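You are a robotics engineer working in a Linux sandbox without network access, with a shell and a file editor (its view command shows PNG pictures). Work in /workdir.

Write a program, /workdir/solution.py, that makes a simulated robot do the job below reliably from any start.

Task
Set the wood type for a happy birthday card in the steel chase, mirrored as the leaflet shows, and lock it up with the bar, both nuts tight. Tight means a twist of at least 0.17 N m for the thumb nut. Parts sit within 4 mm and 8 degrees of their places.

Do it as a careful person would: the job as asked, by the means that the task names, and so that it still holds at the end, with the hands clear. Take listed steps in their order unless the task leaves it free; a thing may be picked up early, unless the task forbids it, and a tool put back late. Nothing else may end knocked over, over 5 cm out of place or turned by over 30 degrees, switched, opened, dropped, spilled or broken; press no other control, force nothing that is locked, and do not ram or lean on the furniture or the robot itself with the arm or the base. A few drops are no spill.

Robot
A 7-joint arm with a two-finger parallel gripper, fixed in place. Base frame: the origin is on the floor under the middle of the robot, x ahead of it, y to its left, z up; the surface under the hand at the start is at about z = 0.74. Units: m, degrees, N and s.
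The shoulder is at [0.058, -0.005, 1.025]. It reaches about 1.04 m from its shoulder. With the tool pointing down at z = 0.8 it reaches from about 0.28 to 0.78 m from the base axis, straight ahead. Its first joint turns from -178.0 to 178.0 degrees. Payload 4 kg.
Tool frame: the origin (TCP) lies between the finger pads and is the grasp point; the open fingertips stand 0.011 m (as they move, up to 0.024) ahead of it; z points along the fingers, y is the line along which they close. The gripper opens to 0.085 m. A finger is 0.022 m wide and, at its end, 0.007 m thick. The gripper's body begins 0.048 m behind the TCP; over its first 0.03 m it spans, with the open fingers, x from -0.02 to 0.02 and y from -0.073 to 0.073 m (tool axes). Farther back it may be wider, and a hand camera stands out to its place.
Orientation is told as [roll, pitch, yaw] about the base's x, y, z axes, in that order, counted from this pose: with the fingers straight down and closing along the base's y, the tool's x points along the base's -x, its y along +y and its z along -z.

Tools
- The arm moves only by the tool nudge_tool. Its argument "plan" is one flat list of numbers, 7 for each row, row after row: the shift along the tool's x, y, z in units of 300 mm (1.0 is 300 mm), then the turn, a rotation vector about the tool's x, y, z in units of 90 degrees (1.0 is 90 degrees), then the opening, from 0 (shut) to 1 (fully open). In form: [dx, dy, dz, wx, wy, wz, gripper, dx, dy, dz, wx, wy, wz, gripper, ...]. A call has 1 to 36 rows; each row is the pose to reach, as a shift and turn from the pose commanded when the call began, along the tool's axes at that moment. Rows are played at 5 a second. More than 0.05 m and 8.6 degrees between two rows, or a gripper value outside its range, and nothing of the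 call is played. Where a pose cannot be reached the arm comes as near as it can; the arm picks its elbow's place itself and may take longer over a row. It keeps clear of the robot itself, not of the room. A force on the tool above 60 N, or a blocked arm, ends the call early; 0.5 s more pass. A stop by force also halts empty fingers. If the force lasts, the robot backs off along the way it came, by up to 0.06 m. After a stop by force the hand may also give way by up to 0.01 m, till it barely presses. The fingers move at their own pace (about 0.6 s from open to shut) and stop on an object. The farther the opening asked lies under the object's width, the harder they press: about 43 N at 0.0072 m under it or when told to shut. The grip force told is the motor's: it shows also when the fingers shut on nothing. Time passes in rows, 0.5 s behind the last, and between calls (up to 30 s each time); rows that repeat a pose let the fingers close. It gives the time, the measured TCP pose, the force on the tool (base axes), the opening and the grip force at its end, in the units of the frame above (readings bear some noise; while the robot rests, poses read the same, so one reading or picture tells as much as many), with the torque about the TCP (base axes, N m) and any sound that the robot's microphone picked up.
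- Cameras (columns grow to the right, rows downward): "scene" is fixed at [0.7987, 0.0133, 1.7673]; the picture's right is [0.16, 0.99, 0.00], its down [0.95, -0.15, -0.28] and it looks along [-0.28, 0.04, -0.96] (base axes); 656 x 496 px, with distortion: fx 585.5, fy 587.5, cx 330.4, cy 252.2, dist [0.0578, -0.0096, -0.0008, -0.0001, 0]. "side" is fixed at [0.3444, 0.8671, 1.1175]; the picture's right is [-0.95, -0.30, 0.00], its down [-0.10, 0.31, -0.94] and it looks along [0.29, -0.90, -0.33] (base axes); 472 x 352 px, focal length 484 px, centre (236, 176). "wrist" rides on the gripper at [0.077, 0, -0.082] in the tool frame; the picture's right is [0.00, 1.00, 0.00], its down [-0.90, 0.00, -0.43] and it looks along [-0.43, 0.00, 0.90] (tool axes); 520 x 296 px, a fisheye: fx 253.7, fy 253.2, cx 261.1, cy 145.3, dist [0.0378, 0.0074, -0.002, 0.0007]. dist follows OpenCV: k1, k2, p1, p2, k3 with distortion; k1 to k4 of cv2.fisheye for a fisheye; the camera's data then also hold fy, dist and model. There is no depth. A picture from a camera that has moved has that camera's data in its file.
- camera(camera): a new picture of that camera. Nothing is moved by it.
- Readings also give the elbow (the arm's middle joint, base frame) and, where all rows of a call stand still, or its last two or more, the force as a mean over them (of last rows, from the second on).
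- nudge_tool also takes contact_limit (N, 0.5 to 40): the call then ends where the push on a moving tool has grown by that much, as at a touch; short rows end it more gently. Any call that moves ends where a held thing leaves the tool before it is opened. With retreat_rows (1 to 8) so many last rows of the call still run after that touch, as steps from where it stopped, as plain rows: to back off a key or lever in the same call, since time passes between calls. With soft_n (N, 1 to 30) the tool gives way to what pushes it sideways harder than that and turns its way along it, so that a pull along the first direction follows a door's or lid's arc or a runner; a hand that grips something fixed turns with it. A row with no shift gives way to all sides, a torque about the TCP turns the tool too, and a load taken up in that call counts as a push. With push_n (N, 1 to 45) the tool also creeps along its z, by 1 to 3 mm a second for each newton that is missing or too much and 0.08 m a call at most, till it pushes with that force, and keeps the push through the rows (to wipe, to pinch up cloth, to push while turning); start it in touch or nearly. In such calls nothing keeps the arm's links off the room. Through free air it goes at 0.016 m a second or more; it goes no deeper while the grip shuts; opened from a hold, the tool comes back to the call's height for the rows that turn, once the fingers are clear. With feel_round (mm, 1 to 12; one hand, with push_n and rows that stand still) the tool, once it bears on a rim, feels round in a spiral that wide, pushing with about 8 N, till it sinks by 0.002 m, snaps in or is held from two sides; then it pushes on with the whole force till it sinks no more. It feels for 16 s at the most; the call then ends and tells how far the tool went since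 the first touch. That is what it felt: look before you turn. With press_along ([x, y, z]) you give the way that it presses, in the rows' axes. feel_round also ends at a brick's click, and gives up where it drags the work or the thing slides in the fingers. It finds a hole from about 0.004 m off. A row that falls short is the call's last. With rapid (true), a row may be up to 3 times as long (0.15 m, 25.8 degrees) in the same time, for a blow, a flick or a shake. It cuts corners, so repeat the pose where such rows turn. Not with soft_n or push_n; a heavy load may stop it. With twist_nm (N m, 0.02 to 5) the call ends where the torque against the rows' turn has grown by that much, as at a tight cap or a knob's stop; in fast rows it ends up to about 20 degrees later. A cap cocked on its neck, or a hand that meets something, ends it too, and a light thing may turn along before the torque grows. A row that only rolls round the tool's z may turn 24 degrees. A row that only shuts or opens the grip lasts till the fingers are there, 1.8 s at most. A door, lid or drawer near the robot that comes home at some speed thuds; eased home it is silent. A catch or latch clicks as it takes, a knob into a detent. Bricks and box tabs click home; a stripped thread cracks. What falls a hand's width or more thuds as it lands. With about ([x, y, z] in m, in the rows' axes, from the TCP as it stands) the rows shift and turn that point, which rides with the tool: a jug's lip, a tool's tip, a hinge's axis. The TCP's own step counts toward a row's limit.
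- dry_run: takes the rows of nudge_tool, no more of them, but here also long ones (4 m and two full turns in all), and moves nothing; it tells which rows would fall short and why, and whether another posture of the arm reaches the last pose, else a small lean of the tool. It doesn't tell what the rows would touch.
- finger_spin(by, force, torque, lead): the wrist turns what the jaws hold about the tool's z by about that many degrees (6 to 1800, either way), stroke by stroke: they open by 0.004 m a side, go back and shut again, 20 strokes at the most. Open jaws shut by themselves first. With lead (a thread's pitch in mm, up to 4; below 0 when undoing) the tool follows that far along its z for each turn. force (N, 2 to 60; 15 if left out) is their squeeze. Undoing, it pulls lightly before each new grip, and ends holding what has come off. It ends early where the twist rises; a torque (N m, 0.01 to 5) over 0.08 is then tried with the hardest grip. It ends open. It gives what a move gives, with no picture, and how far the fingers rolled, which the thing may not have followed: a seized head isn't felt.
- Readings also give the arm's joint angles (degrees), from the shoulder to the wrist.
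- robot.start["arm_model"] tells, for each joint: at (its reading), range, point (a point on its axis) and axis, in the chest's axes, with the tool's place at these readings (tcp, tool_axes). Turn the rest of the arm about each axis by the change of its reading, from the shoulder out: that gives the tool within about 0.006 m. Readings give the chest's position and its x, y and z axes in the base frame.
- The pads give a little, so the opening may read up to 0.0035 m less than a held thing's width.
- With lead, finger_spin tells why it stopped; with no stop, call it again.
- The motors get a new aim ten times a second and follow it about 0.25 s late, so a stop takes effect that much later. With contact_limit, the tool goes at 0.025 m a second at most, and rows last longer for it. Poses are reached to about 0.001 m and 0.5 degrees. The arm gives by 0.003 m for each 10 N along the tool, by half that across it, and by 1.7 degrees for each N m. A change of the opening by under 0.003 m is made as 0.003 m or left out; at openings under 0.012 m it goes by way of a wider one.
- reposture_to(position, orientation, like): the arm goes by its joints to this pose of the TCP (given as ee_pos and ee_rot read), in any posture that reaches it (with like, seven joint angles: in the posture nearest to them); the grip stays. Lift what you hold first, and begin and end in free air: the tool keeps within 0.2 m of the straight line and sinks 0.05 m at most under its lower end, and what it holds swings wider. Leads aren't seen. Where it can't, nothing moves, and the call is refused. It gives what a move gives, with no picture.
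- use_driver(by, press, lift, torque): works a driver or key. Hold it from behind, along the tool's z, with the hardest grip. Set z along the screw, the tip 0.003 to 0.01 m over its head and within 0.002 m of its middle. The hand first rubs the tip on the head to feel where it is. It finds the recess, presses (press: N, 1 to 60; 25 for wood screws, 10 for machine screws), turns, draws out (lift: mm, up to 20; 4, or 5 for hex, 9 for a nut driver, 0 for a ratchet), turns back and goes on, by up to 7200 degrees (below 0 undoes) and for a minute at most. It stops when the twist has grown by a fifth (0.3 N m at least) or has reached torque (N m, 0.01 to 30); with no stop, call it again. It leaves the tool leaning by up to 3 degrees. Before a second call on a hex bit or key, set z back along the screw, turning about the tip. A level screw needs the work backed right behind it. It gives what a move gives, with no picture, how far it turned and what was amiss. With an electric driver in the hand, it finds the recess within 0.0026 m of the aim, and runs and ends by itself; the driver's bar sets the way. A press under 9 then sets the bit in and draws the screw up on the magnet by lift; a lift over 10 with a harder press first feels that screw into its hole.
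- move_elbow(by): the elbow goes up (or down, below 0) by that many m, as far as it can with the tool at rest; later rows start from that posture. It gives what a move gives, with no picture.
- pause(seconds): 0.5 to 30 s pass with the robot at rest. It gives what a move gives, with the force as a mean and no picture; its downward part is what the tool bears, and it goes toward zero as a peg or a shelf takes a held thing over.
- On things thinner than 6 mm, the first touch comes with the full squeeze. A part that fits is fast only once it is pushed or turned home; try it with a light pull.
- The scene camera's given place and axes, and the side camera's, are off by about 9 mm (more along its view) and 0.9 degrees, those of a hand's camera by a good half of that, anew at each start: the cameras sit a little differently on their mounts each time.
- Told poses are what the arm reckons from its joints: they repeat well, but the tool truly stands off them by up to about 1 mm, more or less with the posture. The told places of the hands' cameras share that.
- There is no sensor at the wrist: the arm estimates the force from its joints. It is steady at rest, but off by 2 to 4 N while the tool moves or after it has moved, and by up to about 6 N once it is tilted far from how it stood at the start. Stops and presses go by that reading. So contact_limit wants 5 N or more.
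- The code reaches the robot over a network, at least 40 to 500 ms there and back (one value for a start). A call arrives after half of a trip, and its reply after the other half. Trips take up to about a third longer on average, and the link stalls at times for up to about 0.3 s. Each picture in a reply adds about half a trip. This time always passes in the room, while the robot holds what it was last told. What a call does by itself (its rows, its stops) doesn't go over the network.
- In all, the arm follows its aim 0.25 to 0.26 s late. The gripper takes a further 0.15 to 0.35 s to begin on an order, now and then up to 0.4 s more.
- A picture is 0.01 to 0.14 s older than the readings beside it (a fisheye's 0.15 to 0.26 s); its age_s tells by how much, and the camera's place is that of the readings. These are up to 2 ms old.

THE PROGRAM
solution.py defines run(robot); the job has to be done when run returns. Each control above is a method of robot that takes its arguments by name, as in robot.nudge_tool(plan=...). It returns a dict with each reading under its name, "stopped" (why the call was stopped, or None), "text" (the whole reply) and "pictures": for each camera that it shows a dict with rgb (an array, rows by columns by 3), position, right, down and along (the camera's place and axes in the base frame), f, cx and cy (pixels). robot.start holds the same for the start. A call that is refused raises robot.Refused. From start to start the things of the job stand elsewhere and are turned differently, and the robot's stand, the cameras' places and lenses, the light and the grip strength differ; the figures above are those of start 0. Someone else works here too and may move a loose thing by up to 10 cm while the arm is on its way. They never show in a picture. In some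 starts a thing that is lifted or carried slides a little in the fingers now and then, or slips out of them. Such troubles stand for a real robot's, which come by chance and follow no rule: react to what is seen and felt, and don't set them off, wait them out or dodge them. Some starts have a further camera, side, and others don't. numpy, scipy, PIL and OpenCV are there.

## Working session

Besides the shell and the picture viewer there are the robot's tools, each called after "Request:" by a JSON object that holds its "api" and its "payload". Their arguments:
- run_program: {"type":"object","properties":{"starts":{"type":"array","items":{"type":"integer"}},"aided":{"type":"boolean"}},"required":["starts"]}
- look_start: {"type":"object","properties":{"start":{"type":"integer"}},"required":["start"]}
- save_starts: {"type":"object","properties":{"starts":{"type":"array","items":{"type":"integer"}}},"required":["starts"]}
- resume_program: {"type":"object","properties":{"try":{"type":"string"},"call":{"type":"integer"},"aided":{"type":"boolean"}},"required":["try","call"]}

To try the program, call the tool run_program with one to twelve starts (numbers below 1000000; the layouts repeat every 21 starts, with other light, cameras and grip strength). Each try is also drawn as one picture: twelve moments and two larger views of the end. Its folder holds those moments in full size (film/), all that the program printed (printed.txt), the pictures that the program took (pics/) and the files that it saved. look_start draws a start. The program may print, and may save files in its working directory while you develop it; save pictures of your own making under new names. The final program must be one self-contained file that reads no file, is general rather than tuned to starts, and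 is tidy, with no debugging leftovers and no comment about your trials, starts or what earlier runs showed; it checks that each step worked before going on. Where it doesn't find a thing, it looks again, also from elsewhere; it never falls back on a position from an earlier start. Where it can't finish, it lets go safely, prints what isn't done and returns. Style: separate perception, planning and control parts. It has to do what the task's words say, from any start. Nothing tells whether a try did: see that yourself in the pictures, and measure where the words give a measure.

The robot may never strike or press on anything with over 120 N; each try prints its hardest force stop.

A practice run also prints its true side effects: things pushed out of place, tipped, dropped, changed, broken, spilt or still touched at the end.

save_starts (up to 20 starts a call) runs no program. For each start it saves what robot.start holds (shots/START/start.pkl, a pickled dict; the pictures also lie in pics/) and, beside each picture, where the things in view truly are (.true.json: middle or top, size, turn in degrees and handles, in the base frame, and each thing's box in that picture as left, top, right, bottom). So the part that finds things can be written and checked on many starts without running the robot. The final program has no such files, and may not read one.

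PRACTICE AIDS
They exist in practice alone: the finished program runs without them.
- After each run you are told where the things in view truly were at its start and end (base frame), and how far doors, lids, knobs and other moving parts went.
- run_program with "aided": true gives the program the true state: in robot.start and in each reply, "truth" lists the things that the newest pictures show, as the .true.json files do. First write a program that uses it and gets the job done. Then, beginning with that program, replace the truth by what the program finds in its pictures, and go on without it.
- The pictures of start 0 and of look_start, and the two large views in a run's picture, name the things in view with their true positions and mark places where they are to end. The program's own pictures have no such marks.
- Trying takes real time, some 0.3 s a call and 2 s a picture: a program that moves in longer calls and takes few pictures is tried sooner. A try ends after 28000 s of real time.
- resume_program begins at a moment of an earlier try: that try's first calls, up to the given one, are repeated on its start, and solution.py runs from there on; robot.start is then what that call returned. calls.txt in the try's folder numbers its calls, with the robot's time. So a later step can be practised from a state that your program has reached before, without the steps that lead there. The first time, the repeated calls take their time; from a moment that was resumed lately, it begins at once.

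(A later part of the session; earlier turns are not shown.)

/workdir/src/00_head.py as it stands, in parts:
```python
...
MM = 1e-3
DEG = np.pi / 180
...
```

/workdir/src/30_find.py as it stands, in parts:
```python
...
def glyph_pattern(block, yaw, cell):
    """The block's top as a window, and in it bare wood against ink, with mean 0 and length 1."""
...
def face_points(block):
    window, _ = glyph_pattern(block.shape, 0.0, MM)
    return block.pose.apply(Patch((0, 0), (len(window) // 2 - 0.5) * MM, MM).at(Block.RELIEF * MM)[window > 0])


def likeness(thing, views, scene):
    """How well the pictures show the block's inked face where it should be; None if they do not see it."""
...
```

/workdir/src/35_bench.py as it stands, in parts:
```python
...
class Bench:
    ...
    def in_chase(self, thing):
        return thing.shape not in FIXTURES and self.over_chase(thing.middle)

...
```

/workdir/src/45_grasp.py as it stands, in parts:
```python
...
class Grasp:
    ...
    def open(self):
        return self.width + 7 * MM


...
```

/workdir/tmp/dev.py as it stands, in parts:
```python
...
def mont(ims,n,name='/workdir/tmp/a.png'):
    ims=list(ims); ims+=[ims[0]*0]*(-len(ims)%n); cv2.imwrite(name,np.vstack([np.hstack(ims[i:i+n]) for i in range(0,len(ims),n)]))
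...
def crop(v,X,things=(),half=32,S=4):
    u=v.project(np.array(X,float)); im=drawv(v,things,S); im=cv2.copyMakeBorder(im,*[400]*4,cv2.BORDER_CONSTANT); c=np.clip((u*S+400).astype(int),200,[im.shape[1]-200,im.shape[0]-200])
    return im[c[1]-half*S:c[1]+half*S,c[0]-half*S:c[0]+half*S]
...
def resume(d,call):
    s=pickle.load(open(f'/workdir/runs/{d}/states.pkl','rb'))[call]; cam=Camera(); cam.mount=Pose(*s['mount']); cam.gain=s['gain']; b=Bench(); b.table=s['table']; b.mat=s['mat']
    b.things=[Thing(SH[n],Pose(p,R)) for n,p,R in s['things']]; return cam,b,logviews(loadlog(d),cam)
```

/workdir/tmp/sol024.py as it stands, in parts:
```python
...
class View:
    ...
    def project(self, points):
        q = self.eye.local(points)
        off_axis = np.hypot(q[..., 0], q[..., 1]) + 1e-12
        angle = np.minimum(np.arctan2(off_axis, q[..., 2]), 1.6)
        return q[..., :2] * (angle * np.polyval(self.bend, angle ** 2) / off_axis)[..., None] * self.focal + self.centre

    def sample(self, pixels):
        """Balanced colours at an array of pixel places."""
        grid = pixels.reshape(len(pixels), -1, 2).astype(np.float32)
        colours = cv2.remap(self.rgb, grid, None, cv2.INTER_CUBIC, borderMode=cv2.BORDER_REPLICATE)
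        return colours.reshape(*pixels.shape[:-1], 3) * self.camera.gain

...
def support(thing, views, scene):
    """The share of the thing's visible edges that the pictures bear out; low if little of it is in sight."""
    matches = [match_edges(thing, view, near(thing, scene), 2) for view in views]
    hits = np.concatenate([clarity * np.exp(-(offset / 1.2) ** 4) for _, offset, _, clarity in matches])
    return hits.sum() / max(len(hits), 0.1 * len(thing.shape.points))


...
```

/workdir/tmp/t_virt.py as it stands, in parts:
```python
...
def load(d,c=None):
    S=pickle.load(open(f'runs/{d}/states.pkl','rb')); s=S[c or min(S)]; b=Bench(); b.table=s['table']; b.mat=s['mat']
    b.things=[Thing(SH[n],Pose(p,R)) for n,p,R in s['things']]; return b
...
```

```bash
cd /workdir && cat src/40_plan.py src/45_grasp.py
```

```text
# =============================================================================
# Planning: reach, clearance and routes
# =============================================================================

SHOULDER = np.array([0.06, 0.0, 1.0247])
UPPER_ARM, FOREARM = 0.421, 0.314
WRIST = np.array([0, 0, -0.3095])
CARRY_HEIGHT = 0.048
CLUTTER_HEIGHT = 0.105


def bearing(p):
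    return np.arctan2(p[1] - SHOULDER[1], p[0] - SHOULDER[0])


def outward(p):
    return np.array([np.cos(bearing(p)), np.sin(bearing(p)), 0])


def wrist_angles(hand):
    """About what the last three joints read at this pose, with the elbow up."""
    line = hand.apply(WRIST) - SHOULDER
    span, across = np.linalg.norm(line), unit(np.cross(UP, line))
    dip = np.arccos(np.clip((span ** 2 + FOREARM ** 2 - UPPER_ARM ** 2) / (2 * span * FOREARM), -1, 1))
    forearm, (x, y, z) = turn(dip * across) @ line / span, hand.R.T
    hinge = unit(np.cross(forearm, z))
    hinge *= np.sign(hinge @ across + 0.7)
    return np.arctan2([np.cross(hinge, across) @ forearm, np.cross(forearm, z) @ hinge, hinge @ x],
                      [hinge @ across, forearm @ z, -hinge @ y])


def reachable(hand):
    """Whether the joints have play to spare at this pose. A hand that is laid far over needs more of the last one's."""
    limits = np.array([105, 110, 155]) * DEG + np.array([-0.5, 0, 0.18]) * hand.tilt
    return 0.33 < np.linalg.norm(hand.apply(WRIST) - SHOULDER) < 0.72 and np.all(abs(wrist_angles(hand)) < limits)


def winding(hand, joint):
    """The hand's yaw, counted as far round as goes with that reading of the last joint."""
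    about = joint + bearing(hand.p) - np.pi
    return about + wrap(yaw_and_lean(hand)[0] - about)


@functools.lru_cache(100)
def hand_skin(opening):
    """Points on the hand, for an opening in whole mm, and the room that each of them wants."""
    points, margins = [], []
    wants = [(3, 1.0), (4, 1.5), (7, 3), (9, 4)] * 2 + [(12, 6)] * 2 + [(12, 8), (22, 10)]
    for (low, high), (spacing, margin) in zip(finger_boxes(opening * MM) + PALM_BOXES + WRIST_BOXES, wants):
        axes = [np.linspace(a, b, int((b - a) / spacing) + 2) for a, b in zip(low, high)]
        grid = np.stack(np.meshgrid(*axes), -1).reshape(-1, 3)
        skin = grid[np.any((grid == low) | (grid == high), 1)]
        points.append(skin)
        margins.append(np.full(len(skin), margin))
    return np.vstack(points) * MM, np.concatenate(margins) * MM


def room(points, margins, things, table):
    """By how much the points keep more than their margins from the table and the things (0.02 at most)."""
    margins = np.broadcast_to(margins, len(points))
    least = min(0.02, (points[:, 2] - margins).min() - table)
    for thing in things:
        close = np.linalg.norm(points - thing.middle, axis=1) < thing.shape.radius + 0.03
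        if close.any():
            spare = 0.012 if thing.shape is LEAFLET else 0
            least = min(least, (thing.distance(points[close]) - margins[close]).min() - spare)
    return least


def clearance(hand, opening, things, table):
    points, margins = hand_skin(round(opening / MM))
    return room(hand.apply(points), margins, things, table)


def is_over_work(hand, bench):
    """Whether the hand keeps to the work, or else high enough for whatever stands about it."""
    points = hand.apply(hand_skin(round(MAX_OPENING / MM))[0])
    low = points[points[:, 2] < bench.table + CLUTTER_HEIGHT]
    return not len(low) or not bench.all(CHASE) or bench.beyond_work(low).max() < 0.06


def interpolate(start, joint, goals, pace):
    """Poses along straight legs, such that the wrist never turns through the end of its range."""
    p, yaw, lean = start.p, winding(start, joint), yaw_and_lean(start)[1]
    path = []
    for goal in goals:
        to_yaw, to_lean = yaw_and_lean(goal)
        to_yaw = yaw + wrap(to_yaw - yaw)
        if abs(to_yaw - yaw) > 30 * DEG or abs(to_yaw + np.pi - bearing(goal.p)) > 200 * DEG:
            to_yaw = winding(goal, wrist_angles(goal)[2])
        swing = abs(to_yaw - yaw) + np.linalg.norm(to_lean - lean)
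        count = int(max(np.linalg.norm(goal.p - p) / pace, swing / (8 * DEG))) + 1
        for t in np.arange(1, count + 1) / count:
            path.append(hand_pose(p + t * (goal.p - p), yaw + t * (to_yaw - yaw), lean + t * (to_lean - lean)))
        p, yaw, lean = goal.p, to_yaw, to_lean
    return path


def raised(hand, opening, load, height):
    """The hand lifted, if need be, so that neither it nor its load hangs below that height."""
    points = hand_skin(round(opening / MM))[0]
    if load:
        points = np.vstack([points, load.pose.apply(load.shape.corners)])
    return hand.shifted(max(0, height - hand.apply(points)[:, 2].min()) * UP)


def route(start, joint, goal, opening, load, bench):
    """Poses that lead up, across and down to the goal, clear of everything; None if there are none."""
    def is_clear(hand):
        return (clearance(hand, opening, bench.things, bench.table) > 0.004 and is_over_work(hand, bench) and
                (not load or room((hand @ load.pose).apply(load.shape.points), 0.006, bench.things, bench.table) > 0))

    for extra in (0, 0.02, 0.06, 0.15, 0.27):
        first, last = (raised(pose, opening, load, bench.table + CARRY_HEIGHT + extra) for pose in (start, goal))
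        hub = np.r_[bench.chase.pose.p[:2], max(first.p[2], last.p[2])] if bench.all(CHASE) else first.p
        for via in ([], [Pose(hub, first.R), Pose(hub, last.R)]):
            if all(map(is_clear, interpolate(first, joint, [*via, last], 0.04)[:-1])):
                legs = [first, *via, last, goal]
                return [pose for pose, before in zip(legs, [start, *legs]) if abs(before.step_to(pose)).max() > 1e-4]
    return None


# =============================================================================
# Planning: where to look from
# =============================================================================

def facing(target, distance, yaw, lean):
    """The hand pose that has the target at that distance, in the part of the picture above the fingers."""
    hand = hand_pose((0, 0, 0), yaw, lean)
    eye = hand @ CAMERA_IN_HAND
    return hand.shifted(target - distance * eye.R @ unit(np.array([0, -0.15, 1])) - eye.p)


def can_look(hand, bench):
    return (reachable(hand) and is_over_work(hand, bench)
            and clearance(hand, MAX_OPENING, bench.things, bench.table) > 0.015)


def overview_poses(swing=0):
    """High places that see the whole table between them, all swung round the robot by so many degrees."""
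    poses = []
    for radius, angle, lean in [(0.48, 0, 8), (0.48, -42, 8), (0.66, -34, 22), (0.66, -11, 22), (0.66, 11, 22),
                                (0.66, 34, 22), (0.48, 42, 8)]:
        out = turn((angle + swing) * DEG * UP)[:, 0]
        hand = hand_pose((0, 0, 0), (angle + swing) * DEG + np.pi, np.cross(out, UP) * lean * DEG)
        poses.append(hand.shifted(np.r_[SHOULDER[:2], 1.18] + radius * out - hand.apply(CAMERA_IN_HAND.p)))
    return poses


def poses_around(target, bench):
    """Places all round a target, turned and leaned in many ways, from which the camera's seat shows."""
    poses = []
    for swing, roll, pitch in [(135, 0, 0), (90, 0, 25), (45, 0, -12), (0, 25, 10), (0, -25, 10), (-45, 0, -12),
                               (-90, 0, 25), (-135, 0, 0)]:
        yaw = bearing(target) + np.pi + swing * DEG
        lean = turn(yaw * UP) @ [roll * DEG, pitch * DEG, 0]
        options = (facing(target, distance, yaw, lean + more * DEG * np.cross(outward(target), UP))
                   for more in (0, 10, 20) for distance in (0.21, 0.26, 0.32))
        poses += itertools.islice((hand for hand in options if can_look(hand, bench)), 1)
    return poses


def poses_over(target, offsets, distance, bench, yaw=None):
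    """Like poses that look at the target, shifted by the offsets (away from the robot, and to its left)."""
    neutral = bearing(target) + np.pi
    yaws = ([] if yaw is None else [yaw]) + [neutral + swing * DEG for swing in (0, 45, -45, 90, -90, 140, -140)]
    for farther, lean, yaw in itertools.product((0, 0.05, 0.12), (8, 0, 20, 32, 45), yaws):
        hand = facing(target, distance + farther, yaw, lean * DEG * np.cross(outward(target), UP))
        poses = [hand.shifted(turn(yaw * UP) @ [-ahead, -left, 0]) for ahead, left in offsets]
        if all(can_look(pose, bench) for pose in poses):
            return poses
    return []


def poses_beside(thing, bench):
    """Places that see a thing aslant from its four sides, as far as they can be reached, and one from above."""
    poses = poses_over(thing.middle, [(0, 0)], 0.16, bench)
    for k in range(4):
        side = turn((thing.heading + k * 90 * DEG) * UP)[:, 0]
        yaws = sorted((thing.heading + (k + 1) * 90 * DEG + half for half in (0, np.pi)),
                      key=lambda yaw: abs(wrist_angles(hand_pose(thing.middle, yaw))[2]))
        options = (facing(thing.middle, height, yaw, lean * DEG * np.cross(outward(thing.middle), UP)).shifted(aside * side)
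                   for height, aside in [(0.16, 0.14), (0.2, 0.14), (0.17, 0.09), (0.24, 0.14)] for lean in (0, 15, 30) for yaw in yaws)
        poses += itertools.islice((hand for hand in options if can_look(hand, bench)), 1)
    return poses


# =============================================================================
# Planning: the forme, and how each part gets to its place in it
# =============================================================================

ROWS = (("*YPPAH*", 1), ("YADHTRIB", -1))
SPARE_TYPE = ("E", "L")
PLATE_TOP, SPACER_Y, STUD_Y, WALL_X, ROW_GAP = 6.0, 7.0, -48.0, 83.0, 8.0


@dataclass(eq=False)
class Slot:
    """A place in the chase. Type is set from one wall on; `row` tells on which side of the spacer."""
    name: str
    shape: Shape
    pose: Pose
    let_go: float = 0.0
    row: int = 0
    first: bool = False


def forme():
    """All places in the order of the leaflet's steps, in the chase's frame."""
    def at(x, y, z=0.0):
        return Pose(np.array([x, y, PLATE_TOP + z]) * MM)

    slots = [Slot("the spacer", SPACER, at(0, SPACER_Y))]
    for letters, row in ROWS:
        edge = -WALL_X
        for i, letter in enumerate(letters):
            block = BLOCKS[letter]
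            place = at(edge + block.width / 2, SPACER_Y + row * (9 + block.LENGTH / 2))
            slots.append(Slot(f"{letter} in the {'top' if row > 0 else 'bottom'} row", block, place, 4 * MM, row, i == 0))
            edge += block.width
    slots.append(Slot("the bar", BAR, at(0, STUD_Y)))
    return slots + [Slot(f"the {side} nut", NUT, at(x, STUD_Y, 7), 6 * MM) for side, x in (("left", -119), ("right", 119))]


def alike(shape):
    """The turns about its own z after which a part does just as well."""
    count = 12 if shape is NUT else 2 if getattr(shape, "reversible", True) else 1
    return [Pose.flat((0, 0, 0), k * 2 * np.pi / count) for k in range(count)]


def is_in_place(thing, slot, chase):
    """Whether a part sits in that place. A nut may still stand high on its stud, and type a little aside:
    the next block and the bar push it home, and a full forme leaves it no room to be off."""
    seen = slot.pose.inv() @ chase.pose.inv() @ thing.pose
    x, y, z = seen.p / MM
    twist = min(abs(wrap(seen.yaw - other.yaw)) for other in alike(slot.shape)) / DEG
    if thing.shape is not slot.shape or thing.side != 0:
        return False
    if slot.shape is NUT:
        return np.hypot(x, y) < 2.8 and -2.5 < z < 9 and seen.tilt < 8 * DEG
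    if slot.row:
        return -3 < x < ROW_GAP - 1 and abs(y) < 4.5 and abs(z) < 2.2 and twist < 10 and seen.tilt < 6 * DEG
    return np.hypot(x, y) < 2.8 and abs(z) < 2.2 and max(twist, seen.tilt / DEG) < 2


@dataclass(eq=False)
class Grasp:
    """Where the hand is in the part's frame, and the part's width between the pads."""
    hand: Pose
    width: float
    cost: float = 0.0

    @property
    def open(self):
        return self.width + 7 * MM


def handle_of(part):
    """The box by which a part is held, and how many mm the fingertips may reach down it, best first."""
    shape = part.shape
    if shape is NUT:
        return box(12, 12, (0, 10)) * MM, (5.2, 4.2, 3)
    if shape is BAR:
        return shape.boxes[1], (11, 9)
    return (shape.low, shape.high) if part.side else shape.boxes[0], (10, 8) if shape is SPACER else (7.5, 6, 10, 3.8)


def grasps_of(part):
    """For each way to turn the hand to a part, the grasps that differ in depth and in place along the pads."""
    (low, high), depths = handle_of(part)
    half, up = (high - low) / 2, part.shape.rests[part.side].R[2].round() * np.sign(np.cos(part.slant))
    slides = (0, 2, -2, 4, -4, 6.5, -6.5) + (20, -20) * (part.shape is SPACER)
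    if part.shape is NUT:
        closings = [(turn(k * 15 * DEG * UP)[:, 0], 2 * half[0]) for k in range(24)]
    else:
        closings = [(sign * axis, 2 * size) for axis, size in zip(np.eye(3), half) for sign in (1, -1)
                    if axis @ up == 0 and size < 0.03]
    for pitch in (0, 7, -7, 14, -14, 22, -22, 30, -30, 40, -40, 50, -50, 60, -60):
        for y, width in closings:
            z = -turn(pitch * DEG * y) @ up
            x = np.cross(y, z)
            to_face = (half / np.maximum(abs(z), 1e-6)).min()
            yield sorted((Grasp(Pose((low + high) / 2 + (depth * MM - to_face - fingertip(width)) * z + slide * MM * x,
                                     np.c_[x, y, z]), width, abs(slide) + 3 * rank)
                          for rank, depth in enumerate(depths) for slide in slides), key=lambda grasp: grasp.cost)


def hover(hand, opening, load, bench):
    """Where the hand waits and looks before it goes down to that pose."""
    return raised(hand.shifted(0.03 * UP), opening, load, bench.table + CARRY_HEIGHT)


def can_reach(pose, grasp, bench):
    hand = pose @ grasp.hand
    return (-hand.R[2, 2] > np.cos(64 * DEG) and reachable(hand) and reachable(hand.shifted(0.05 * UP))
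            and (hand.tilt < 25 * DEG or is_over_work(hand, bench)))


def grasp_room(part, grasp, others, bench):
    """The room that the hand has about a part: open, shut, and on its way from above."""
    hand, everything = part.pose @ grasp.hand, [part, *others]
    trials = [(hand, grasp.open, everything), (hand, grasp.width, others), (hand.shifted(0.012 * UP), grasp.open, everything)]
    least = np.inf
    for pose, opening, things in trials:
        least = min(least, clearance(pose, opening, things, bench.table))
        if least < -3 * MM:
            break
    return least


def awkwardness(hand, bench):
    """Least where the wrist has turn to spare and, for a part that goes into the chase, the camera is over that."""
    return (abs(wrist_angles(hand)[2]) > 125 * DEG,
            bench.over_chase(hand.p) * np.linalg.norm((hand.apply(CAMERA_IN_HAND.p) - bench.chase.pose.p)[:2]))


def plan_move(part, goals, bench, accept=lambda goal: True):
    """A grasp that serves both where the part is and at one of the goals, as (grasp, goal); None if none does."""
    others, refused = [thing for thing in bench.things if thing is not part], []
    for wanted in (0.3 * MM, -0.5 * MM):
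        for family in grasps_of(part):
            if not can_reach(part.pose, family[0], bench):
                continue
            within = [goal for goal in goals if goal not in refused and can_reach(goal, family[0], bench)
                      and clearance(goal @ family[0].hand, family[0].open, [], bench.table) > -8 * MM]
            within.sort(key=lambda goal: awkwardness(goal @ family[0].hand, bench))
            takes = (grasp for grasp in family if within and grasp_room(part, grasp, others, bench) > wanted)
            for grasp, goal in ((grasp, goal) for grasp in takes for goal in within):
                if goal not in refused and grasp_room(Thing(part.shape, goal), grasp, others, bench) > wanted:
                    if accept(goal):
                        return grasp, goal
                    refused.append(goal)
    return None


def plan_setting(part, slot, bench):
    """The move that takes an upright part straight to its place."""
    place = (bench.chase.pose @ slot.pose).shifted(slot.let_go * UP)
    return plan_move(part, [place @ other for other in alike(part.shape)], bench) if part.side == 0 else None


def plan_resting(part, side, bench, accept=lambda goal: True):
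    """A move that leaves a part on that side at a free spot."""
    return plan_move(part, free_poses(part, side, bench), bench, accept)


def plan_staging(part, slot, bench):
    """A move to a free spot that brings a part nearer to its slot: a quarter turn toward upright, or a new heading."""
    onward = part.shape.by_way_of.get(part.side, 0)

    def leads_on(goal):
        before, part.pose = part.pose, goal
        try:
            return bool(plan_resting(part, onward, bench) if part.side else plan_setting(part, slot, bench))
        finally:
            part.pose = before

    return part.side and plan_resting(part, onward, bench) or plan_resting(part, part.side, bench, leads_on)


def free_poses(part, side, bench):
    """Poses in which a part has room to rest on that side at a free spot, the roomiest spot first."""
    poses = [Pose.flat(spot, bearing(spot) + k * 45 * DEG) @ part.shape.rests[side]
             for spot in free_spots(part, bench) for k in range(8)]
    return [pose for pose in poses if has_room(Thing(part.shape, pose), part, bench)]


def plan_parking(part, grasp, bench):
    """Where a part that is held can be put down: at a free spot, upright if it can be, or else where it came from."""
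    goals = (pose for side in range(len(part.shape.rests)) for pose in free_poses(part, side, bench))
    return next((goal for goal in goals if serves(grasp, Thing(part.shape, goal), bench, 0)), part.pose)


def serves(grasp, part, bench, wanted):
    """Whether the hand can bring a part to where it is given, holding it so."""
    return can_reach(part.pose, grasp, bench) and grasp_room(part, grasp, bench.things, bench) > wanted


def in_the_way(slot, things, bench):
    """Those of the things that take up the room which a part needs on its way into the slot."""
    place = bench.chase.pose @ slot.pose
    path = [Thing(slot.shape, place @ Pose([x * MM, 0, z * MM])) for x, z in [(0, 0), (ROW_GAP * abs(slot.row), 12), (0, 25)]]
    return [thing for thing in things
            if min(step.distance(thing.pose.apply(thing.shape.points)).min() for step in path) < 0]


def neighbours(thing, things, bench):
    """Those of the things that may hem it in, nearest first. The spare type is left alone."""
    close = near(thing, things, 0.17 if bench.in_chase(thing) else 0.02)
    return sorted((other for other in close if other.shape.name not in SPARE_TYPE
                   and bench.in_chase(other) == bench.in_chase(thing)),
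                  key=lambda other: np.linalg.norm(other.middle - thing.middle))


def has_room(thing, instead_of, bench):
    points = thing.pose.apply(thing.shape.points)
    others = [other for other in bench.things if other is not instead_of]
    return room(points + 4 * MM * UP, 3 * MM, others, bench.table) > 0


def free_spots(part, bench, count=6):
    """Places on the mat or in the trays with most room about them, within easy reach."""
    places = np.vstack([bench.mat, *(tray.pose.apply(Patch((0, 0), 0.06, 0.015).at(5 * MM).reshape(-1, 3))
                                     for tray in bench.all(TRAY))])
    free = np.min([thing.distance(places) if thing.shape is not TRAY else
                   box_distance(thing.pose.local(places), TRAY.boxes[1:]) for thing in bench.things if thing is not part], 0)
    worth = np.minimum(free, part.shape.radius + 0.05) - 0.3 * abs(np.linalg.norm(places[:, :2], axis=1) - 0.55)
    worth -= 0.03 * np.linalg.norm(places - bench.chase.pose.p, axis=1)
    spots = []
    for i in np.argsort(-worth):
        if len(spots) < count and free[i] > 0.025 and all(np.linalg.norm(places[i] - spot) > 0.08 for spot in spots):
            spots.append(places[i])
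    return spots
```

```bash
cd /workdir && cat src/50_arm.py; cat tmp/dev.py; cat tmp/harness.py; cat tmp/trace.py; cat tmp/x_drop2.py; cat tmp/show.sh
```

```text
# =============================================================================
# Control: the arm
# =============================================================================

class Trouble(Exception):
    """A step did not work out; the job goes on from a fresh look."""


class Lost(Trouble):
    """Things stand so unlike what was known that the whole table wants a fresh look."""


class Arm:
    """Moves the hand to poses in the base frame and takes pictures."""

    def __init__(self, robot):
        self.robot, self.camera = robot, Camera()
        self.asked = MAX_OPENING
        self.load = None
        self._read(robot.start)
        self.aim = self.pose

    def _read(self, reply):
        self.reply = reply
        self.pose = Pose(reply["ee_pos"], Rotation.from_euler("xyz", reply["ee_rot"], True).as_matrix() @ FINGERS_DOWN)
        self.opening, self.twist, self.joint = reply["opening"], reply["moment"][2], reply["joint angles"][6] * DEG

    def _play(self, path, **guards):
        """One call of rows. They count from the pose last commanded, which is kept track of as `aim`."""
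        rows = []
        for pose in path:
            step = self.aim.inv() @ pose
            rows += [*(step.p / 0.3), *(Rotation.from_matrix(step.R).as_rotvec() / (90 * DEG)), self.asked / MAX_OPENING]
        try:
            self._read(self.robot.nudge_tool(plan=[float(value) for value in rows], **guards))
        except self.robot.Refused as refusal:
            raise Trouble(str(refusal)) from refusal
        stopped = self.reply["stopped"] or ("out of reach" if "out of reach" in self.reply["text"] else None)
        miss = path[-1].step_to(self.pose)
        if stopped or "push_n" in guards or np.linalg.norm(miss[:3]) > 5 * MM:
            self.aim = self.pose
        else:
            self.aim = path[-1] if guards else path[-1].moved(0.25 * miss)
        return stopped

    def move(self, *goals, pace=0.04, rest=0, **guards):
        """Goes through the poses, `pace` m a row. Returns why it was stopped, or None."""
        path = interpolate(self.aim, self.joint, goals, pace)
        path += path[-1:] * rest
        while path:
            count = 1
            while count < min(len(path), 36) and np.linalg.norm(self.aim.step_to(path[count])[3:]) < 170 * DEG:
                count += 1
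            stopped, path = self._play(path[:count], **guards), path[count:]
            if stopped:
                return stopped
        return None

    def roll(self, angle, step, sink=0.0):
        """Turns the hand about its fingers, clockwise as it looks, `step` a row, and advances it by `sink` meanwhile."""
        calls = int(abs(angle) / (160 * DEG)) + 1
        rows = int(abs(angle) / calls / step) + 1
        for _ in range(calls):
            stopped = self._play([self.aim @ Pose.flat((0, 0, t * sink), t * angle)
                                  for t in np.arange(1, rows + 1) / (rows * calls)])
            if stopped:
                raise Trouble(stopped)

    def rise(self, height):
        """Straight up, until neither the hand nor its load hangs below that height."""
        return self.move(raised(self.aim, self.opening, self.load, height), pace=0.015, rest=2)

    def straighten(self, goal):
        """Goes up, and then by the joints to a high pose, with the elbow over the line from shoulder to hand."""
        self.move(hand_pose([*self.pose.p[:2], max(self.pose.p[2], goal.p[2] + 0.02)], *yaw_and_lean(self.pose)))
        angles = Rotation.from_matrix(goal.R @ FINGERS_DOWN).as_euler("xyz", True)
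        with contextlib.suppress(self.robot.Refused):
            self._read(self.robot.reposture_to(position=goal.p.tolist(), orientation=angles.tolist(),
                                               like=[float(bearing(goal.p) / DEG), 10, 0, 100, 0, 60, 0]))
            self.aim = self.pose

    def lift_elbow(self):
        """The elbow sinks to one side as the hand turns; this brings it back up, away from the leaflet."""
        line = unit(self.pose.apply(WRIST) - SHOULDER)
        bend = np.cross(line, np.cross(self.reply["elbow"] - SHOULDER, line))
        highest = np.linalg.norm(bend) * np.hypot(*line[:2])
        if bend[2] < 0.88 * highest:
            with contextlib.suppress(self.robot.Refused):
                self._read(self.robot.move_elbow(by=float(highest - bend[2])))

    def feel_way_down(self):
        """Slides the load round on what it bears on, with a light push, until it sinks in."""
        self._play([self.aim] * 3, push_n=6, feel_round=2)

    def grip(self, opening):
        self.asked = float(np.clip(opening, 0, MAX_OPENING))
        self._play([self.aim] * 3)

    def grips(self, width):
        return -4.5 * MM < self.opening - width < 2.5 * MM

    def look(self):
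        riders = [Thing(Shape("hand", fill=finger_boxes(self.opening) + PALM_BOXES), self.pose)]
        picture = self.robot.camera(camera="wrist")["pictures"]["wrist"]
        return View(picture, self.pose, self.camera, riders)
import glob,pickle,sys,time
for f in sorted(glob.glob('/workdir/src/*.py')): exec(compile(open(f).read(),f,'exec'))
np.set_printoptions(precision=2,suppress=True,linewidth=200)
def handof(r): return Pose(r['ee_pos'],Rotation.from_euler('xyz',r['ee_rot'],degrees=True).as_matrix()@FINGERS_DOWN)
def mkview(r,m,cam):
    h=handof(m); return View(r['pictures']['wrist'],h,cam,[Thing(Shape('hand',fill=finger_boxes(m['opening'])+PALM_BOXES),h)])
def drawv(v,things,S=2,scene=()):
    im=cv2.resize(v.rgb[:,:,::-1].astype(np.uint8),None,fx=S,fy=S,interpolation=cv2.INTER_CUBIC)
    for t in things:
        P=t.edges_toward(v.eye.p)[0]; P=P[v.shows(P,[x for x in scene if x is not t])]
        for u in v.project(P): cv2.circle(im,tuple(np.round(((u+0.5)*S-0.5)*16).astype(int)),12,(255,255,0),-1,cv2.LINE_AA,4)
    return im
def mont(ims,n,name='/workdir/tmp/a.png'):
    ims=list(ims); ims+=[ims[0]*0]*(-len(ims)%n); cv2.imwrite(name,np.vstack([np.hstack(ims[i:i+n]) for i in range(0,len(ims),n)]))
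def parfit(make,par,pose,views,spans=(6,4,3,2,1.5),free=(0,1,5)):
    par=np.array(par,float)
    for span in spans:
        th=Thing(make(*par),pose); rows=[]
        D=[]
        for k in range(len(par)):
            s2=make(*(par+1e-3*np.eye(len(par))[k]))
            from scipy.spatial import cKDTree
            d,i=cKDTree(s2.points).query(th.shape.points); D.append(np.where(d[:,None]<1e-5,(s2.points[i]-th.shape.points)/1e-3,0)@pose.R.T)
        for v in views:
            seen=v.shows(pose.apply(th.shape.points),[th])
            p,o,g,c=match_edges(th,v,[],span)
            rows.append((np.c_[np.c_[g,np.cross(p-pose.p,g)][:,free],np.array([(d[seen]*g).sum(1) for d in D]).T],o,c))
        n=len(free)+len(par); st=robust_solve(*map(np.concatenate,zip(*rows)),np.diag([1.]*len(free)+[0.05]*len(par)),np.zeros(n),max(.35,span/5))
        s6=np.zeros(6); s6[list(free)]=st[:len(free)]; pose=pose.moved(s6); par=par+st[len(free):]
    th=Thing(make(*par),pose); print(par,pose.p*1e3,round(pose.yaw/DEG,2),round(support(th,views,[]),2)); return th
def tri(obs,x0=(0.6,0,0.8)):
    from scipy.optimize import least_squares
    r=least_squares(lambda X:np.concatenate([v.project(X)-u for v,u in obs]),x0); return r.x*1e3,r.fun
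def onz(v,u,z):
    from scipy.optimize import least_squares
    return least_squares(lambda X:v.project(np.r_[X,z])-u,v.eye.p[:2]+0.01).x*1e3
def loadlog(d):
    log=pickle.load(open(f'/workdir/runs/{d}/log.pkl','rb'))
    return log
def unpack(r):
    r=dict(r); r['pictures']={k:dict(v,rgb=cv2.imdecode(v['rgb'],1)) for k,v in r.get('pictures',{}).items()}; return r
def logviews(log,cam):
    V=[];m=None
    for i,(name,kw,r) in enumerate(log):
        if name=='camera': v=mkview(unpack(r),m,cam); v.truth=r.get('truth',[]); v.call=i; V.append(v)
        elif 'ee_pos' in r: m=r
    return V
class EndOfLog(BaseException): pass
class Replay:
    class Refused(Exception): pass
    def __init__(s,log,upto=10**9): s.log=log; s.i=0; s.start=unpack(log[0][2]); s.upto=upto; s.warned=False
    def __getattr__(s,name):
        def call(**kw):
            s.i+=1
            if s.i>=min(len(s.log),s.upto): raise EndOfLog
            n,k,r=s.log[s.i]
            if n!=name: print('diverged at',s.i,n,name); raise EndOfLog
            if 'refused' in r: raise s.Refused(r['refused'])
            return unpack(r)
        return call
def truthname(t): return {'daisy':'*','chase':'chase'}.get(t['name'].split()[0] if 'daisy' in t['name'] else t['name'].split()[-1], t['name'].split()[1].upper())
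def compare(things,V):
    T={(t['name'],tuple(t['centre'])):t for v in V for t in v.truth}.values(); out=[];used=set()
    for t in T:
        if 'chase' in t['name']: continue
        c=[x for x in things if isinstance(x.shape,Block) and np.linalg.norm(x.middle-t['centre'])<0.008]
        if not c: out.append('MISS '+truthname(t)); continue
        x=c[0]; used.add(id(x)); e=(x.middle-t['centre'])/MM; dy=wrap(x.pose.yaw-t['yaw']*DEG)/DEG
        if x.shape.reversible or t['tilt']: dy=(dy+90)%180-90
        if x.shape.name!=truthname(t) or abs(e).max()>1.3 or abs(dy)>1.5: out.append('%s~%s %s %.1f'%(truthname(t),x.shape.name,e.round(1),dy))
    return out,[x.shape.name for x in things if isinstance(x.shape,Block) and id(x) not in used]
SH={s.name:s for s in [*BLOCKS.values(),CHASE,TRAY,BOARD,BAR,SPACER,NUT,LEAFLET]}
def state(s):
    th,p,R,g,tb=pickle.load(open(f'/workdir/tmp/state{s}.pkl','rb')); cam=Camera(); cam.mount=Pose(p,R); cam.gain=g; b=Bench(); b.table=tb
    b.things=[Thing(SH[n],Pose(p,R)) for n,p,R in th]; return cam,b,logviews(loadlog(f'011_start{s}'),cam)
def crop(v,X,things=(),half=32,S=4):
    u=v.project(np.array(X,float)); im=drawv(v,things,S); im=cv2.copyMakeBorder(im,*[400]*4,cv2.BORDER_CONSTANT); c=np.clip((u*S+400).astype(int),200,[im.shape[1]-200,im.shape[0]-200])
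    return im[c[1]-half*S:c[1]+half*S,c[0]-half*S:c[0]+half*S]
def bestviews(V,X,n):
    X=np.array(X,float); return sorted([v for v in V if v.shows(X[None])[0]],key=lambda v:np.linalg.norm(v.eye.p-X))[:n]
def resume(d,call):
    s=pickle.load(open(f'/workdir/runs/{d}/states.pkl','rb'))[call]; cam=Camera(); cam.mount=Pose(*s['mount']); cam.gain=s['gain']; b=Bench(); b.table=s['table']; b.mat=s['mat']
    b.things=[Thing(SH[n],Pose(p,R)) for n,p,R in s['things']]; return cam,b,logviews(loadlog(d),cam)


import pickle, traceback, time
class Recorder:
    def __init__(s, robot): s.r=robot; s.start=robot.start; s.Refused=robot.Refused; s.log=[('start',{},s.pack(robot.start))]
    def pack(s, r):
        r=dict(r); r['pictures']={k:dict(v,rgb=cv2.imencode('.png',v['rgb'])[1]) for k,v in r.get('pictures',{}).items() if k=='wrist'}; return r
    def __getattr__(s, name):
        def call(**kw):
            try: r=getattr(s.r,name)(**kw)
            except s.Refused as e: s.log.append((name,kw,{'refused':str(e)})); raise
            s.log.append((name,kw,s.pack(r))); return r
        return call
_run=run
def run(robot):
    global REC
    REC=rec=Recorder(robot)
    try: _run(rec)
    except SystemExit: pass
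    except Exception: print(traceback.format_exc()[-700:])
    finally: pickle.dump(rec.log,open('log.pkl','wb')); pickle.dump(STATES,open('states.pkl','wb'))


TRACE=open('trace.txt','w')
def say(*a): print(*a,file=TRACE,flush=True)
def r1(v): return ' '.join('%.1f'%x for x in np.ravel(v))
def stp(a,b): return r1(a.step_to(b)/np.repeat([MM,DEG],3))
def wrapm(cls,name,after):
    f=getattr(cls,name)
    def g(self,*a,**k):
        r=f(self,*a,**k); after(self,r,*a,**k); return r
    setattr(cls,name,g)
CUR={}
def ncall(arm): return arm.robot.__dict__.get('i',len(arm.robot.log)-1)+globals().get('CALL0',0)
_fill=Job.fill
def fill(self,slot,*a,**k):
    CUR['job']=self; CUR['slot']=slot; say('== #%d t%.0f'%(ncall(self.arm),self.arm.reply['time_s']),slot.name)
    save_state(self)
    try: return _fill(self,slot,*a,**k)
    except Trouble as e: say('  !! TROUBLE #%d'%ncall(self.arm),e); print('#%d'%ncall(self.arm),slot.name,'trouble:',str(e)[:60]); raise
Job.fill=fill
def inslot(pose):
    j=CUR['job']; s=CUR['slot'].pose.inv()@j.bench.chase.pose.inv()@pose
    if abs(s.yaw)>np.pi/2: s=s@Pose.flat((0,0,0),np.pi)
    return stp(Pose(),s)
def _mv(self,r,*g,**k):
    if r or ('contact_limit' in k and self.load and 'job' in CUR and CUR['job'].bench.in_chase(Thing(self.load.shape,self.pose@self.load.pose)) and self.pose.p[2]<0.80): say('   #%d'%ncall(self),'move',('STOP '+r[:45]) if r else '', 'at',inslot(self.pose@self.load.pose) if self.load and 'job' in CUR else r1(self.pose.p*1e3),'F',r1(np.array(self.reply['wrist_force'])@CUR['job'].bench.chase.pose.R) if 'job' in CUR else '')
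wrapm(Arm,'move',_mv)
def _pk(self,r,part,grasp):
    say('   #%d'%ncall(self.arm),'picked at',r1(part.middle*1e3),'side',part.side,'slant %.0f'%(part.slant/DEG),'w %.1f open %.1f'%(grasp.width*1e3,self.arm.opening*1e3),'grasp',r1(grasp.hand.p*1e3),'tilt %.0f'%(grasp.hand.tilt/DEG),'j',r1(self.arm.reply['joint angles']))
wrapm(Setter,'pick',_pk)
_fih=find_in_hand
def find_in_hand(load,view):
    t=_fih(load,view); say('   in hand:',(stp(load.pose,t.pose),'%.2f'%support(Thing(t.shape,view.hand@t.pose),[view],[])) if t else None); return t
_conf=Bench.confirm
def confirm(self,t,views):
    p=t.pose; r=_conf(self,t,views)
    if 'job' in CUR and (not r or not CUR.get('review')): say('   confirm',t.shape.name,r,'%.2f'%evidence(t,views_of(t,views),self.things),'moved',stp(p,t.pose),('slot '+inslot(t.pose)) if self.in_chase(t) else '')
    return r
Bench.confirm=confirm
_fc=Bench.follow_chase
def follow_chase(self,views):
    p=self.chase.pose; r=_fc(self,views); say('   chase',r,'%.2f'%support(self.chase,views,self.things),stp(p,self.chase.pose)); return r
Bench.follow_chase=follow_chase
wrapm(Scout,'get_bearings',lambda s,r:say('known',' '.join(t.shape.name for t in s.bench.things),'| missing',[k.name for k in s.missing()],'table %.1f'%(s.bench.table*1e3)))

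STATES={}
def save_state(j):
    b,a=j.bench,j.arm
    STATES[ncall(a)]=dict(things=[(t.shape.name,t.pose.p,t.pose.R) for t in b.things],table=b.table,mat=b.mat,mount=(a.camera.mount.p,a.camera.mount.R),gain=a.camera.gain,aim=(a.aim.p,a.aim.R),asked=a.asked)
def load_state(self):
    import base64
    s=pickle.loads(base64.b64decode(RESUME)); b,a=self.bench,self.arm
    SH={x.name:x for x in [*BLOCKS.values(),CHASE,TRAY,BOARD,BAR,SPACER,NUT,LEAFLET]}
    b.things=[Thing(SH[n],Pose(p,R)) for n,p,R in s['things']]; b.table=s['table']; b.mat=s['mat']; a.camera.mount=Pose(*s['mount']); a.camera.gain=s['gain']; a.aim=Pose(*s['aim']); a.asked=s['asked']
    Scout.get_bearings=_gb
_gb=Scout.get_bearings
if 'RESUME' in globals(): Scout.get_bearings=load_state

_rv=Bench.review
def review(self,*a):
    CUR['review']=1; before=list(self.things); _rv(self,*a); CUR['review']=0
    if len(before)>len(self.things): say('   review dropped',[t.shape.name for t in before if t not in self.things])
Bench.review=review
_ad=Bench._adopt
def adopt(b,found,*a,**k):
    n=len(b.things); d=_ad(b,found,*a,**k); r=b.things[n:]
    if r and 'job' in CUR or any(t.side for t in r) or any(b.is_free(t) for t in d): say('   adopt',[(t.shape.name,t.side,'%.0f'%(t.slant/DEG),r1(t.middle*1e3)) for t in r][:3],['%.2f'%e for e,_ in ranked(found)][:6],'doubt',[t.shape.name for t in d if b.is_free(t)])
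    return d
Bench._adopt=adopt
wrapm(Bench,'suspects',lambda b,r,sh,*a:r and say('   suspects',sh.name,[(t.side,r1(t.middle*1e3)) for t in r]))
wrapm(Bench,'reread',lambda b,r,t,v:r or say('   reread ->',t.shape.name))
wrapm(Bench,'gauge',lambda b,r,nut,seat,v:say('   #%d gauge'%ncall(CUR['job'].arm),r,r1(seat.local(nut.pose.p)/MM),'%.2f'%support(nut,[v],[])))
_ft=Setter.feel_for_twist
def feel(self,*a):
    n=len(self.arm.robot.log); r=_ft(self,*a); L=self.arm.robot.log[n:]
    say('   twist felt',r[0],'turned %.0f'%(r[1]/DEG),'drops',' '.join('%.2f'%(p[2]['moment'][2]-x[2]['moment'][2]) for p,x in zip(L,L[1:]) if x[1]['plan'][-1]>0),'grip',L[0][2]['gripper_force']); return r
Setter.feel_for_twist=feel
_rec=Job.recover
def recover(self,afresh):
    say('  recover #%d'%ncall(self.arm),'afresh' if afresh else '')
    try: _rec(self,afresh)
    except Trouble as e: say('  !! TROUBLE in recovery #%d'%ncall(self.arm),e); print('#%d recovery trouble:'%ncall(self.arm),str(e)[:60]); raise
    say('   missing',[k.name for k in self.scout.missing()])
Job.recover=recover
wrapm(Setter,'shift',lambda s,r,part,g,goal:print('#%d staged'%ncall(s.arm),part.shape.name))

wrapm(Arm,'feel_way_down',lambda a,r:say('   #%d felt way down'%ncall(a),inslot(a.pose@a.load.pose),a.reply['text'][-200:].replace('\n',' | ')))
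_pr=Bench.identify
def identify(self,sus,shapes,views):
    n=len(self.things); _pr(self,sus,shapes,views); r=self.things[n:]; say('   examined',sus.shape.name,r1(sus.middle*1e3),len(views),'->',[(t.shape.name,t.side) for t in r]); return r
Bench.identify=identify

_le=Arm.lift_elbow
def le(self):
    r,p=self.reply,self.pose; _le(self)
    if r is not self.reply: say('   elbow',r1(np.array(r['elbow'])*1e3),'->',r1(np.array(self.reply['elbow'])*1e3),stp(p,self.pose),self.reply['text'].split('\n')[-1][:90])
Arm.lift_elbow=le

def tb(cls,name):
    f=getattr(cls,name)
    def g(*a,**k):
        try: return f(*a,**k)
        except Trouble: raise
        except Exception:
            import traceback; say(traceback.format_exc()); print('BUG',traceback.format_exc()[-300:]); raise
    setattr(cls,name,g)
tb(Job,'fill'); tb(Job,'recover'); tb(Scout,'inspect')

_travel=Scout.travel
DROPPED=Counter()
def travel(self,goal,rest=2):
    arm=self.arm
    if arm.load and arm.opening>0.006:
        global RNG
        if 'RNG' not in globals(): RNG=np.random.default_rng(int(abs(arm.robot.start['ee_pos'][1]*1e4+arm.robot.start['pictures']['wrist']['f']*100)))
        slot=CUR['slot']
        if DROPPED[slot]<(1 if slot.row else 2) and RNG.random()<(0.25 if slot.row else 0.6):
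            legs=route(arm.aim,arm.joint,goal,max(arm.opening,arm.asked),arm.load,self.bench)
            path=interpolate(arm.aim,arm.joint,legs or [goal],0.04)
            if len(path)>3:
                DROPPED[slot]+=1
                k=int(RNG.uniform(0,len(path)-2)); path=path[:k+4]
                if len(path)>20: arm.move(*path[:-15]); k-=len(path)-15; path=path[-15:]
                rows=[]
                for i,pose in enumerate(path):
                    st=arm.aim.inv()@pose
                    rows+=[*(st.p/0.3),*(Rotation.from_matrix(st.R).as_rotvec()/(90*DEG)),0 if i<k else (arm.opening+0.01)/MAX_OPENING]
                arm._read(arm.robot.nudge_tool(plan=[float(x) for x in rows])); arm.aim=arm.pose
                arm.grip(arm.opening+0.012); arm.grip(0)
                say('   DROP',inslot(arm.pose@arm.load.pose))
                raise Trouble('test drop')
    return _travel(self,goal,rest)
Scout.travel=travel
show () 
{ 
    echo "--- $1";
    awk -v a="$2" -v b="$3" '/^== #/{n=substr($2,2)+0} n>=a&&n<=b' runs/$1/trace.txt | grep -v "^   elbow" | cut -c1-${4:-150} | sed 's/stopped in row//;s/the force on the tool chang/force/'
}
```

```bash
cd /workdir && . tmp/show.sh; show 030_start44 255 330 140 | head -70; cat > tmp/t44.py <<'E'
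exec(open('/workdir/tmp/dev.py').read())
import pickle
S=pickle.load(open('/workdir/runs/030_start44/states.pkl','rb')); print([k for k in S if 240<k<340])
E
python tmp/t44.py
```

```text
--- 030_start44
== #264 t462 Y in the bottom row
   confirm Y True 0.76 moved -0.0 -0.1 0.0 -0.0 0.0 -0.6 
   #269 picked at 420.5 -269.9 757.0 side 4 slant 0 w 21.5 open 21.6 grasp 0.0 -31.7 29.9 tilt 60 j -10.1 44.4 9.0 98.5 28.2 52.1 49.3
   in hand: ('-0.5 0.3 -0.2 0.1 0.7 -0.7', '0.75')
   confirm Y True 0.79 moved 0.2 -0.5 0.0 0.0 0.0 -0.0 
== #276 t484 Y in the bottom row
   confirm Y False 0.11 moved 0.0 0.0 0.0 0.0 0.0 0.0 
  !! TROUBLE #278 it is not where it was
  recover #278 
   suspects Y [(5, '418.6 -270.9 752.2'), (1, '551.4 -116.0 765.4')]
   adopt [('Y', 0, '0', '420.0 -270.5 752.2')] ['0.73'] doubt []
   examined Y 418.6 -270.9 752.2 5 -> [('Y', 0)]
   missing []
== #296 t526 Y in the bottom row
   confirm Y False 0.13 moved 0.0 0.0 0.0 0.0 0.0 0.0 
  !! TROUBLE #298 it is not where it was
  recover #298 
   confirm R False 0.49 moved 0.0 0.0 0.0 0.0 0.0 0.0 
   review dropped ['R']
   suspects R [(5, '420.2 -270.2 749.1'), (5, '542.4 -206.8 753.7'), (1, '547.7 -115.3 764.5')]
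   adopt [('Y', 0, '0', '419.9 -270.5 752.2')] ['0.71'] doubt []
   examined R 420.2 -270.2 749.1 5 -> [('Y', 0)]
   adopt [('R', 0, '0', '542.4 -206.6 757.1')] ['0.79'] doubt []
   examined R 542.4 -206.8 753.7 5 -> [('R', 0)]
   missing []
== #325 t583 Y in the bottom row
   confirm Y False 0.25 moved 0.0 0.0 0.0 0.0 0.0 0.0 
  !! TROUBLE #327 it is not where it was
  recover #327 afresh
   adopt [('chase', 0, '0', '528.4 -19.3 751.5')] ['1.68', '0.69', '0.62', '0.62', '0.59'] doubt []
   adopt [('tray', 0, '0', '599.5 -274.2 745.9'), ('tray', 0, '0', '599.5 275.5 745.8')] ['1.73', '1.54', '0.61'] doubt []
   adopt [('board', 0, '0', '688.7 16.2 747.3')] ['1.31', '0.68'] doubt []
   confirm tray True 0.80 moved 0.1 -0.4 -0.1 -0.0 0.0 -0.1 
   confirm board True 0.52 moved -5.1 -1.2 -0.0 -0.0 0.0 -0.1 
   confirm tray True 0.84 moved 0.3 -0.4 -0.1 0.0 0.0 0.1 
   adopt [('bar', 0, '0', '719.6 19.5 764.4')] ['1.69', '0.81', '0.71', '0.52'] doubt []
   adopt [('nut', 0, '0', '649.3 126.1 751.3'), ('nut', 0, '0', '645.7 -152.7 745.3')] ['1.67', '1.49', '0.63'] doubt []
   adopt [('D', 0, '0', '539.6 275.1 756.8'), ('E', 0, '0', '659.8 327.2 756.9'), ('I', 0, '0', '659.7 223.1 756.9')] ['0.84', '0.84', '0.83
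   adopt [('L', 0, '0', '659.5 -274.8 756.9')] ['0.69'] doubt []
   examined L 659.3 -274.8 756.9 5 -> [('L', 0)]
known chase leaflet spacer * Y P P A H * tray tray board bar nut nut D E I H R T B A Y L | missing [] table 740.3
   missing []
[253, 264, 276, 296, 325]
```

```bash
cd /workdir && cat > tmp/t44.py <<'E'
exec(open('/workdir/tmp/dev.py').read())
cam,b,V=resume('030_start44',276)
Y=[t for t in b.things if t.shape.name=='Y' and not b.in_chase(t)][0]
ims=[]
for v in V:
    if v.call in (275,276,278,298,327):
        print(v.call,'support',support(Y,[v],b.things),'like',likeness(Y,[v],b.things), v.hand.tilt/DEG)
        ims+= [crop(v,Y.middle,[],48,4),crop(v,Y.middle,[Y],48,4)]
        face=face_points(Y); window,pattern=glyph_pattern(Y.shape,0.0,MM); col=v.sample(v.project(face)); e=pattern[window>0]
        print(' ink',col[e<0.7*e.min()].mean(0),'wood',col[e>0.8*e.max()].mean(0))
mont(ims,4)
E
python tmp/t44.py
```

```text
276 support 0.8430635669327596 like 0.7626698613166809 58.81188992464415
 ink [81.83 61.62 48.17] wood [166.25 123.97  73.65]
278 support 0.6511600065064621 like -0.1566670686006546 0.31622762152453937
 ink [201.14 173.19 146.78] wood [190.38 185.3  147.09]
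298 support 0.6807426669258234 like -0.15242260694503784 0.36055462062909277
 ink [199.79 171.19 144.88] wood [189.6  184.5  145.45]
327 support 0.6852629918970593 like 0.029736051335930824 0.19999999999616758
 ink [190.17 162.28 137.17] wood [187.96 181.43 139.2 ]
```

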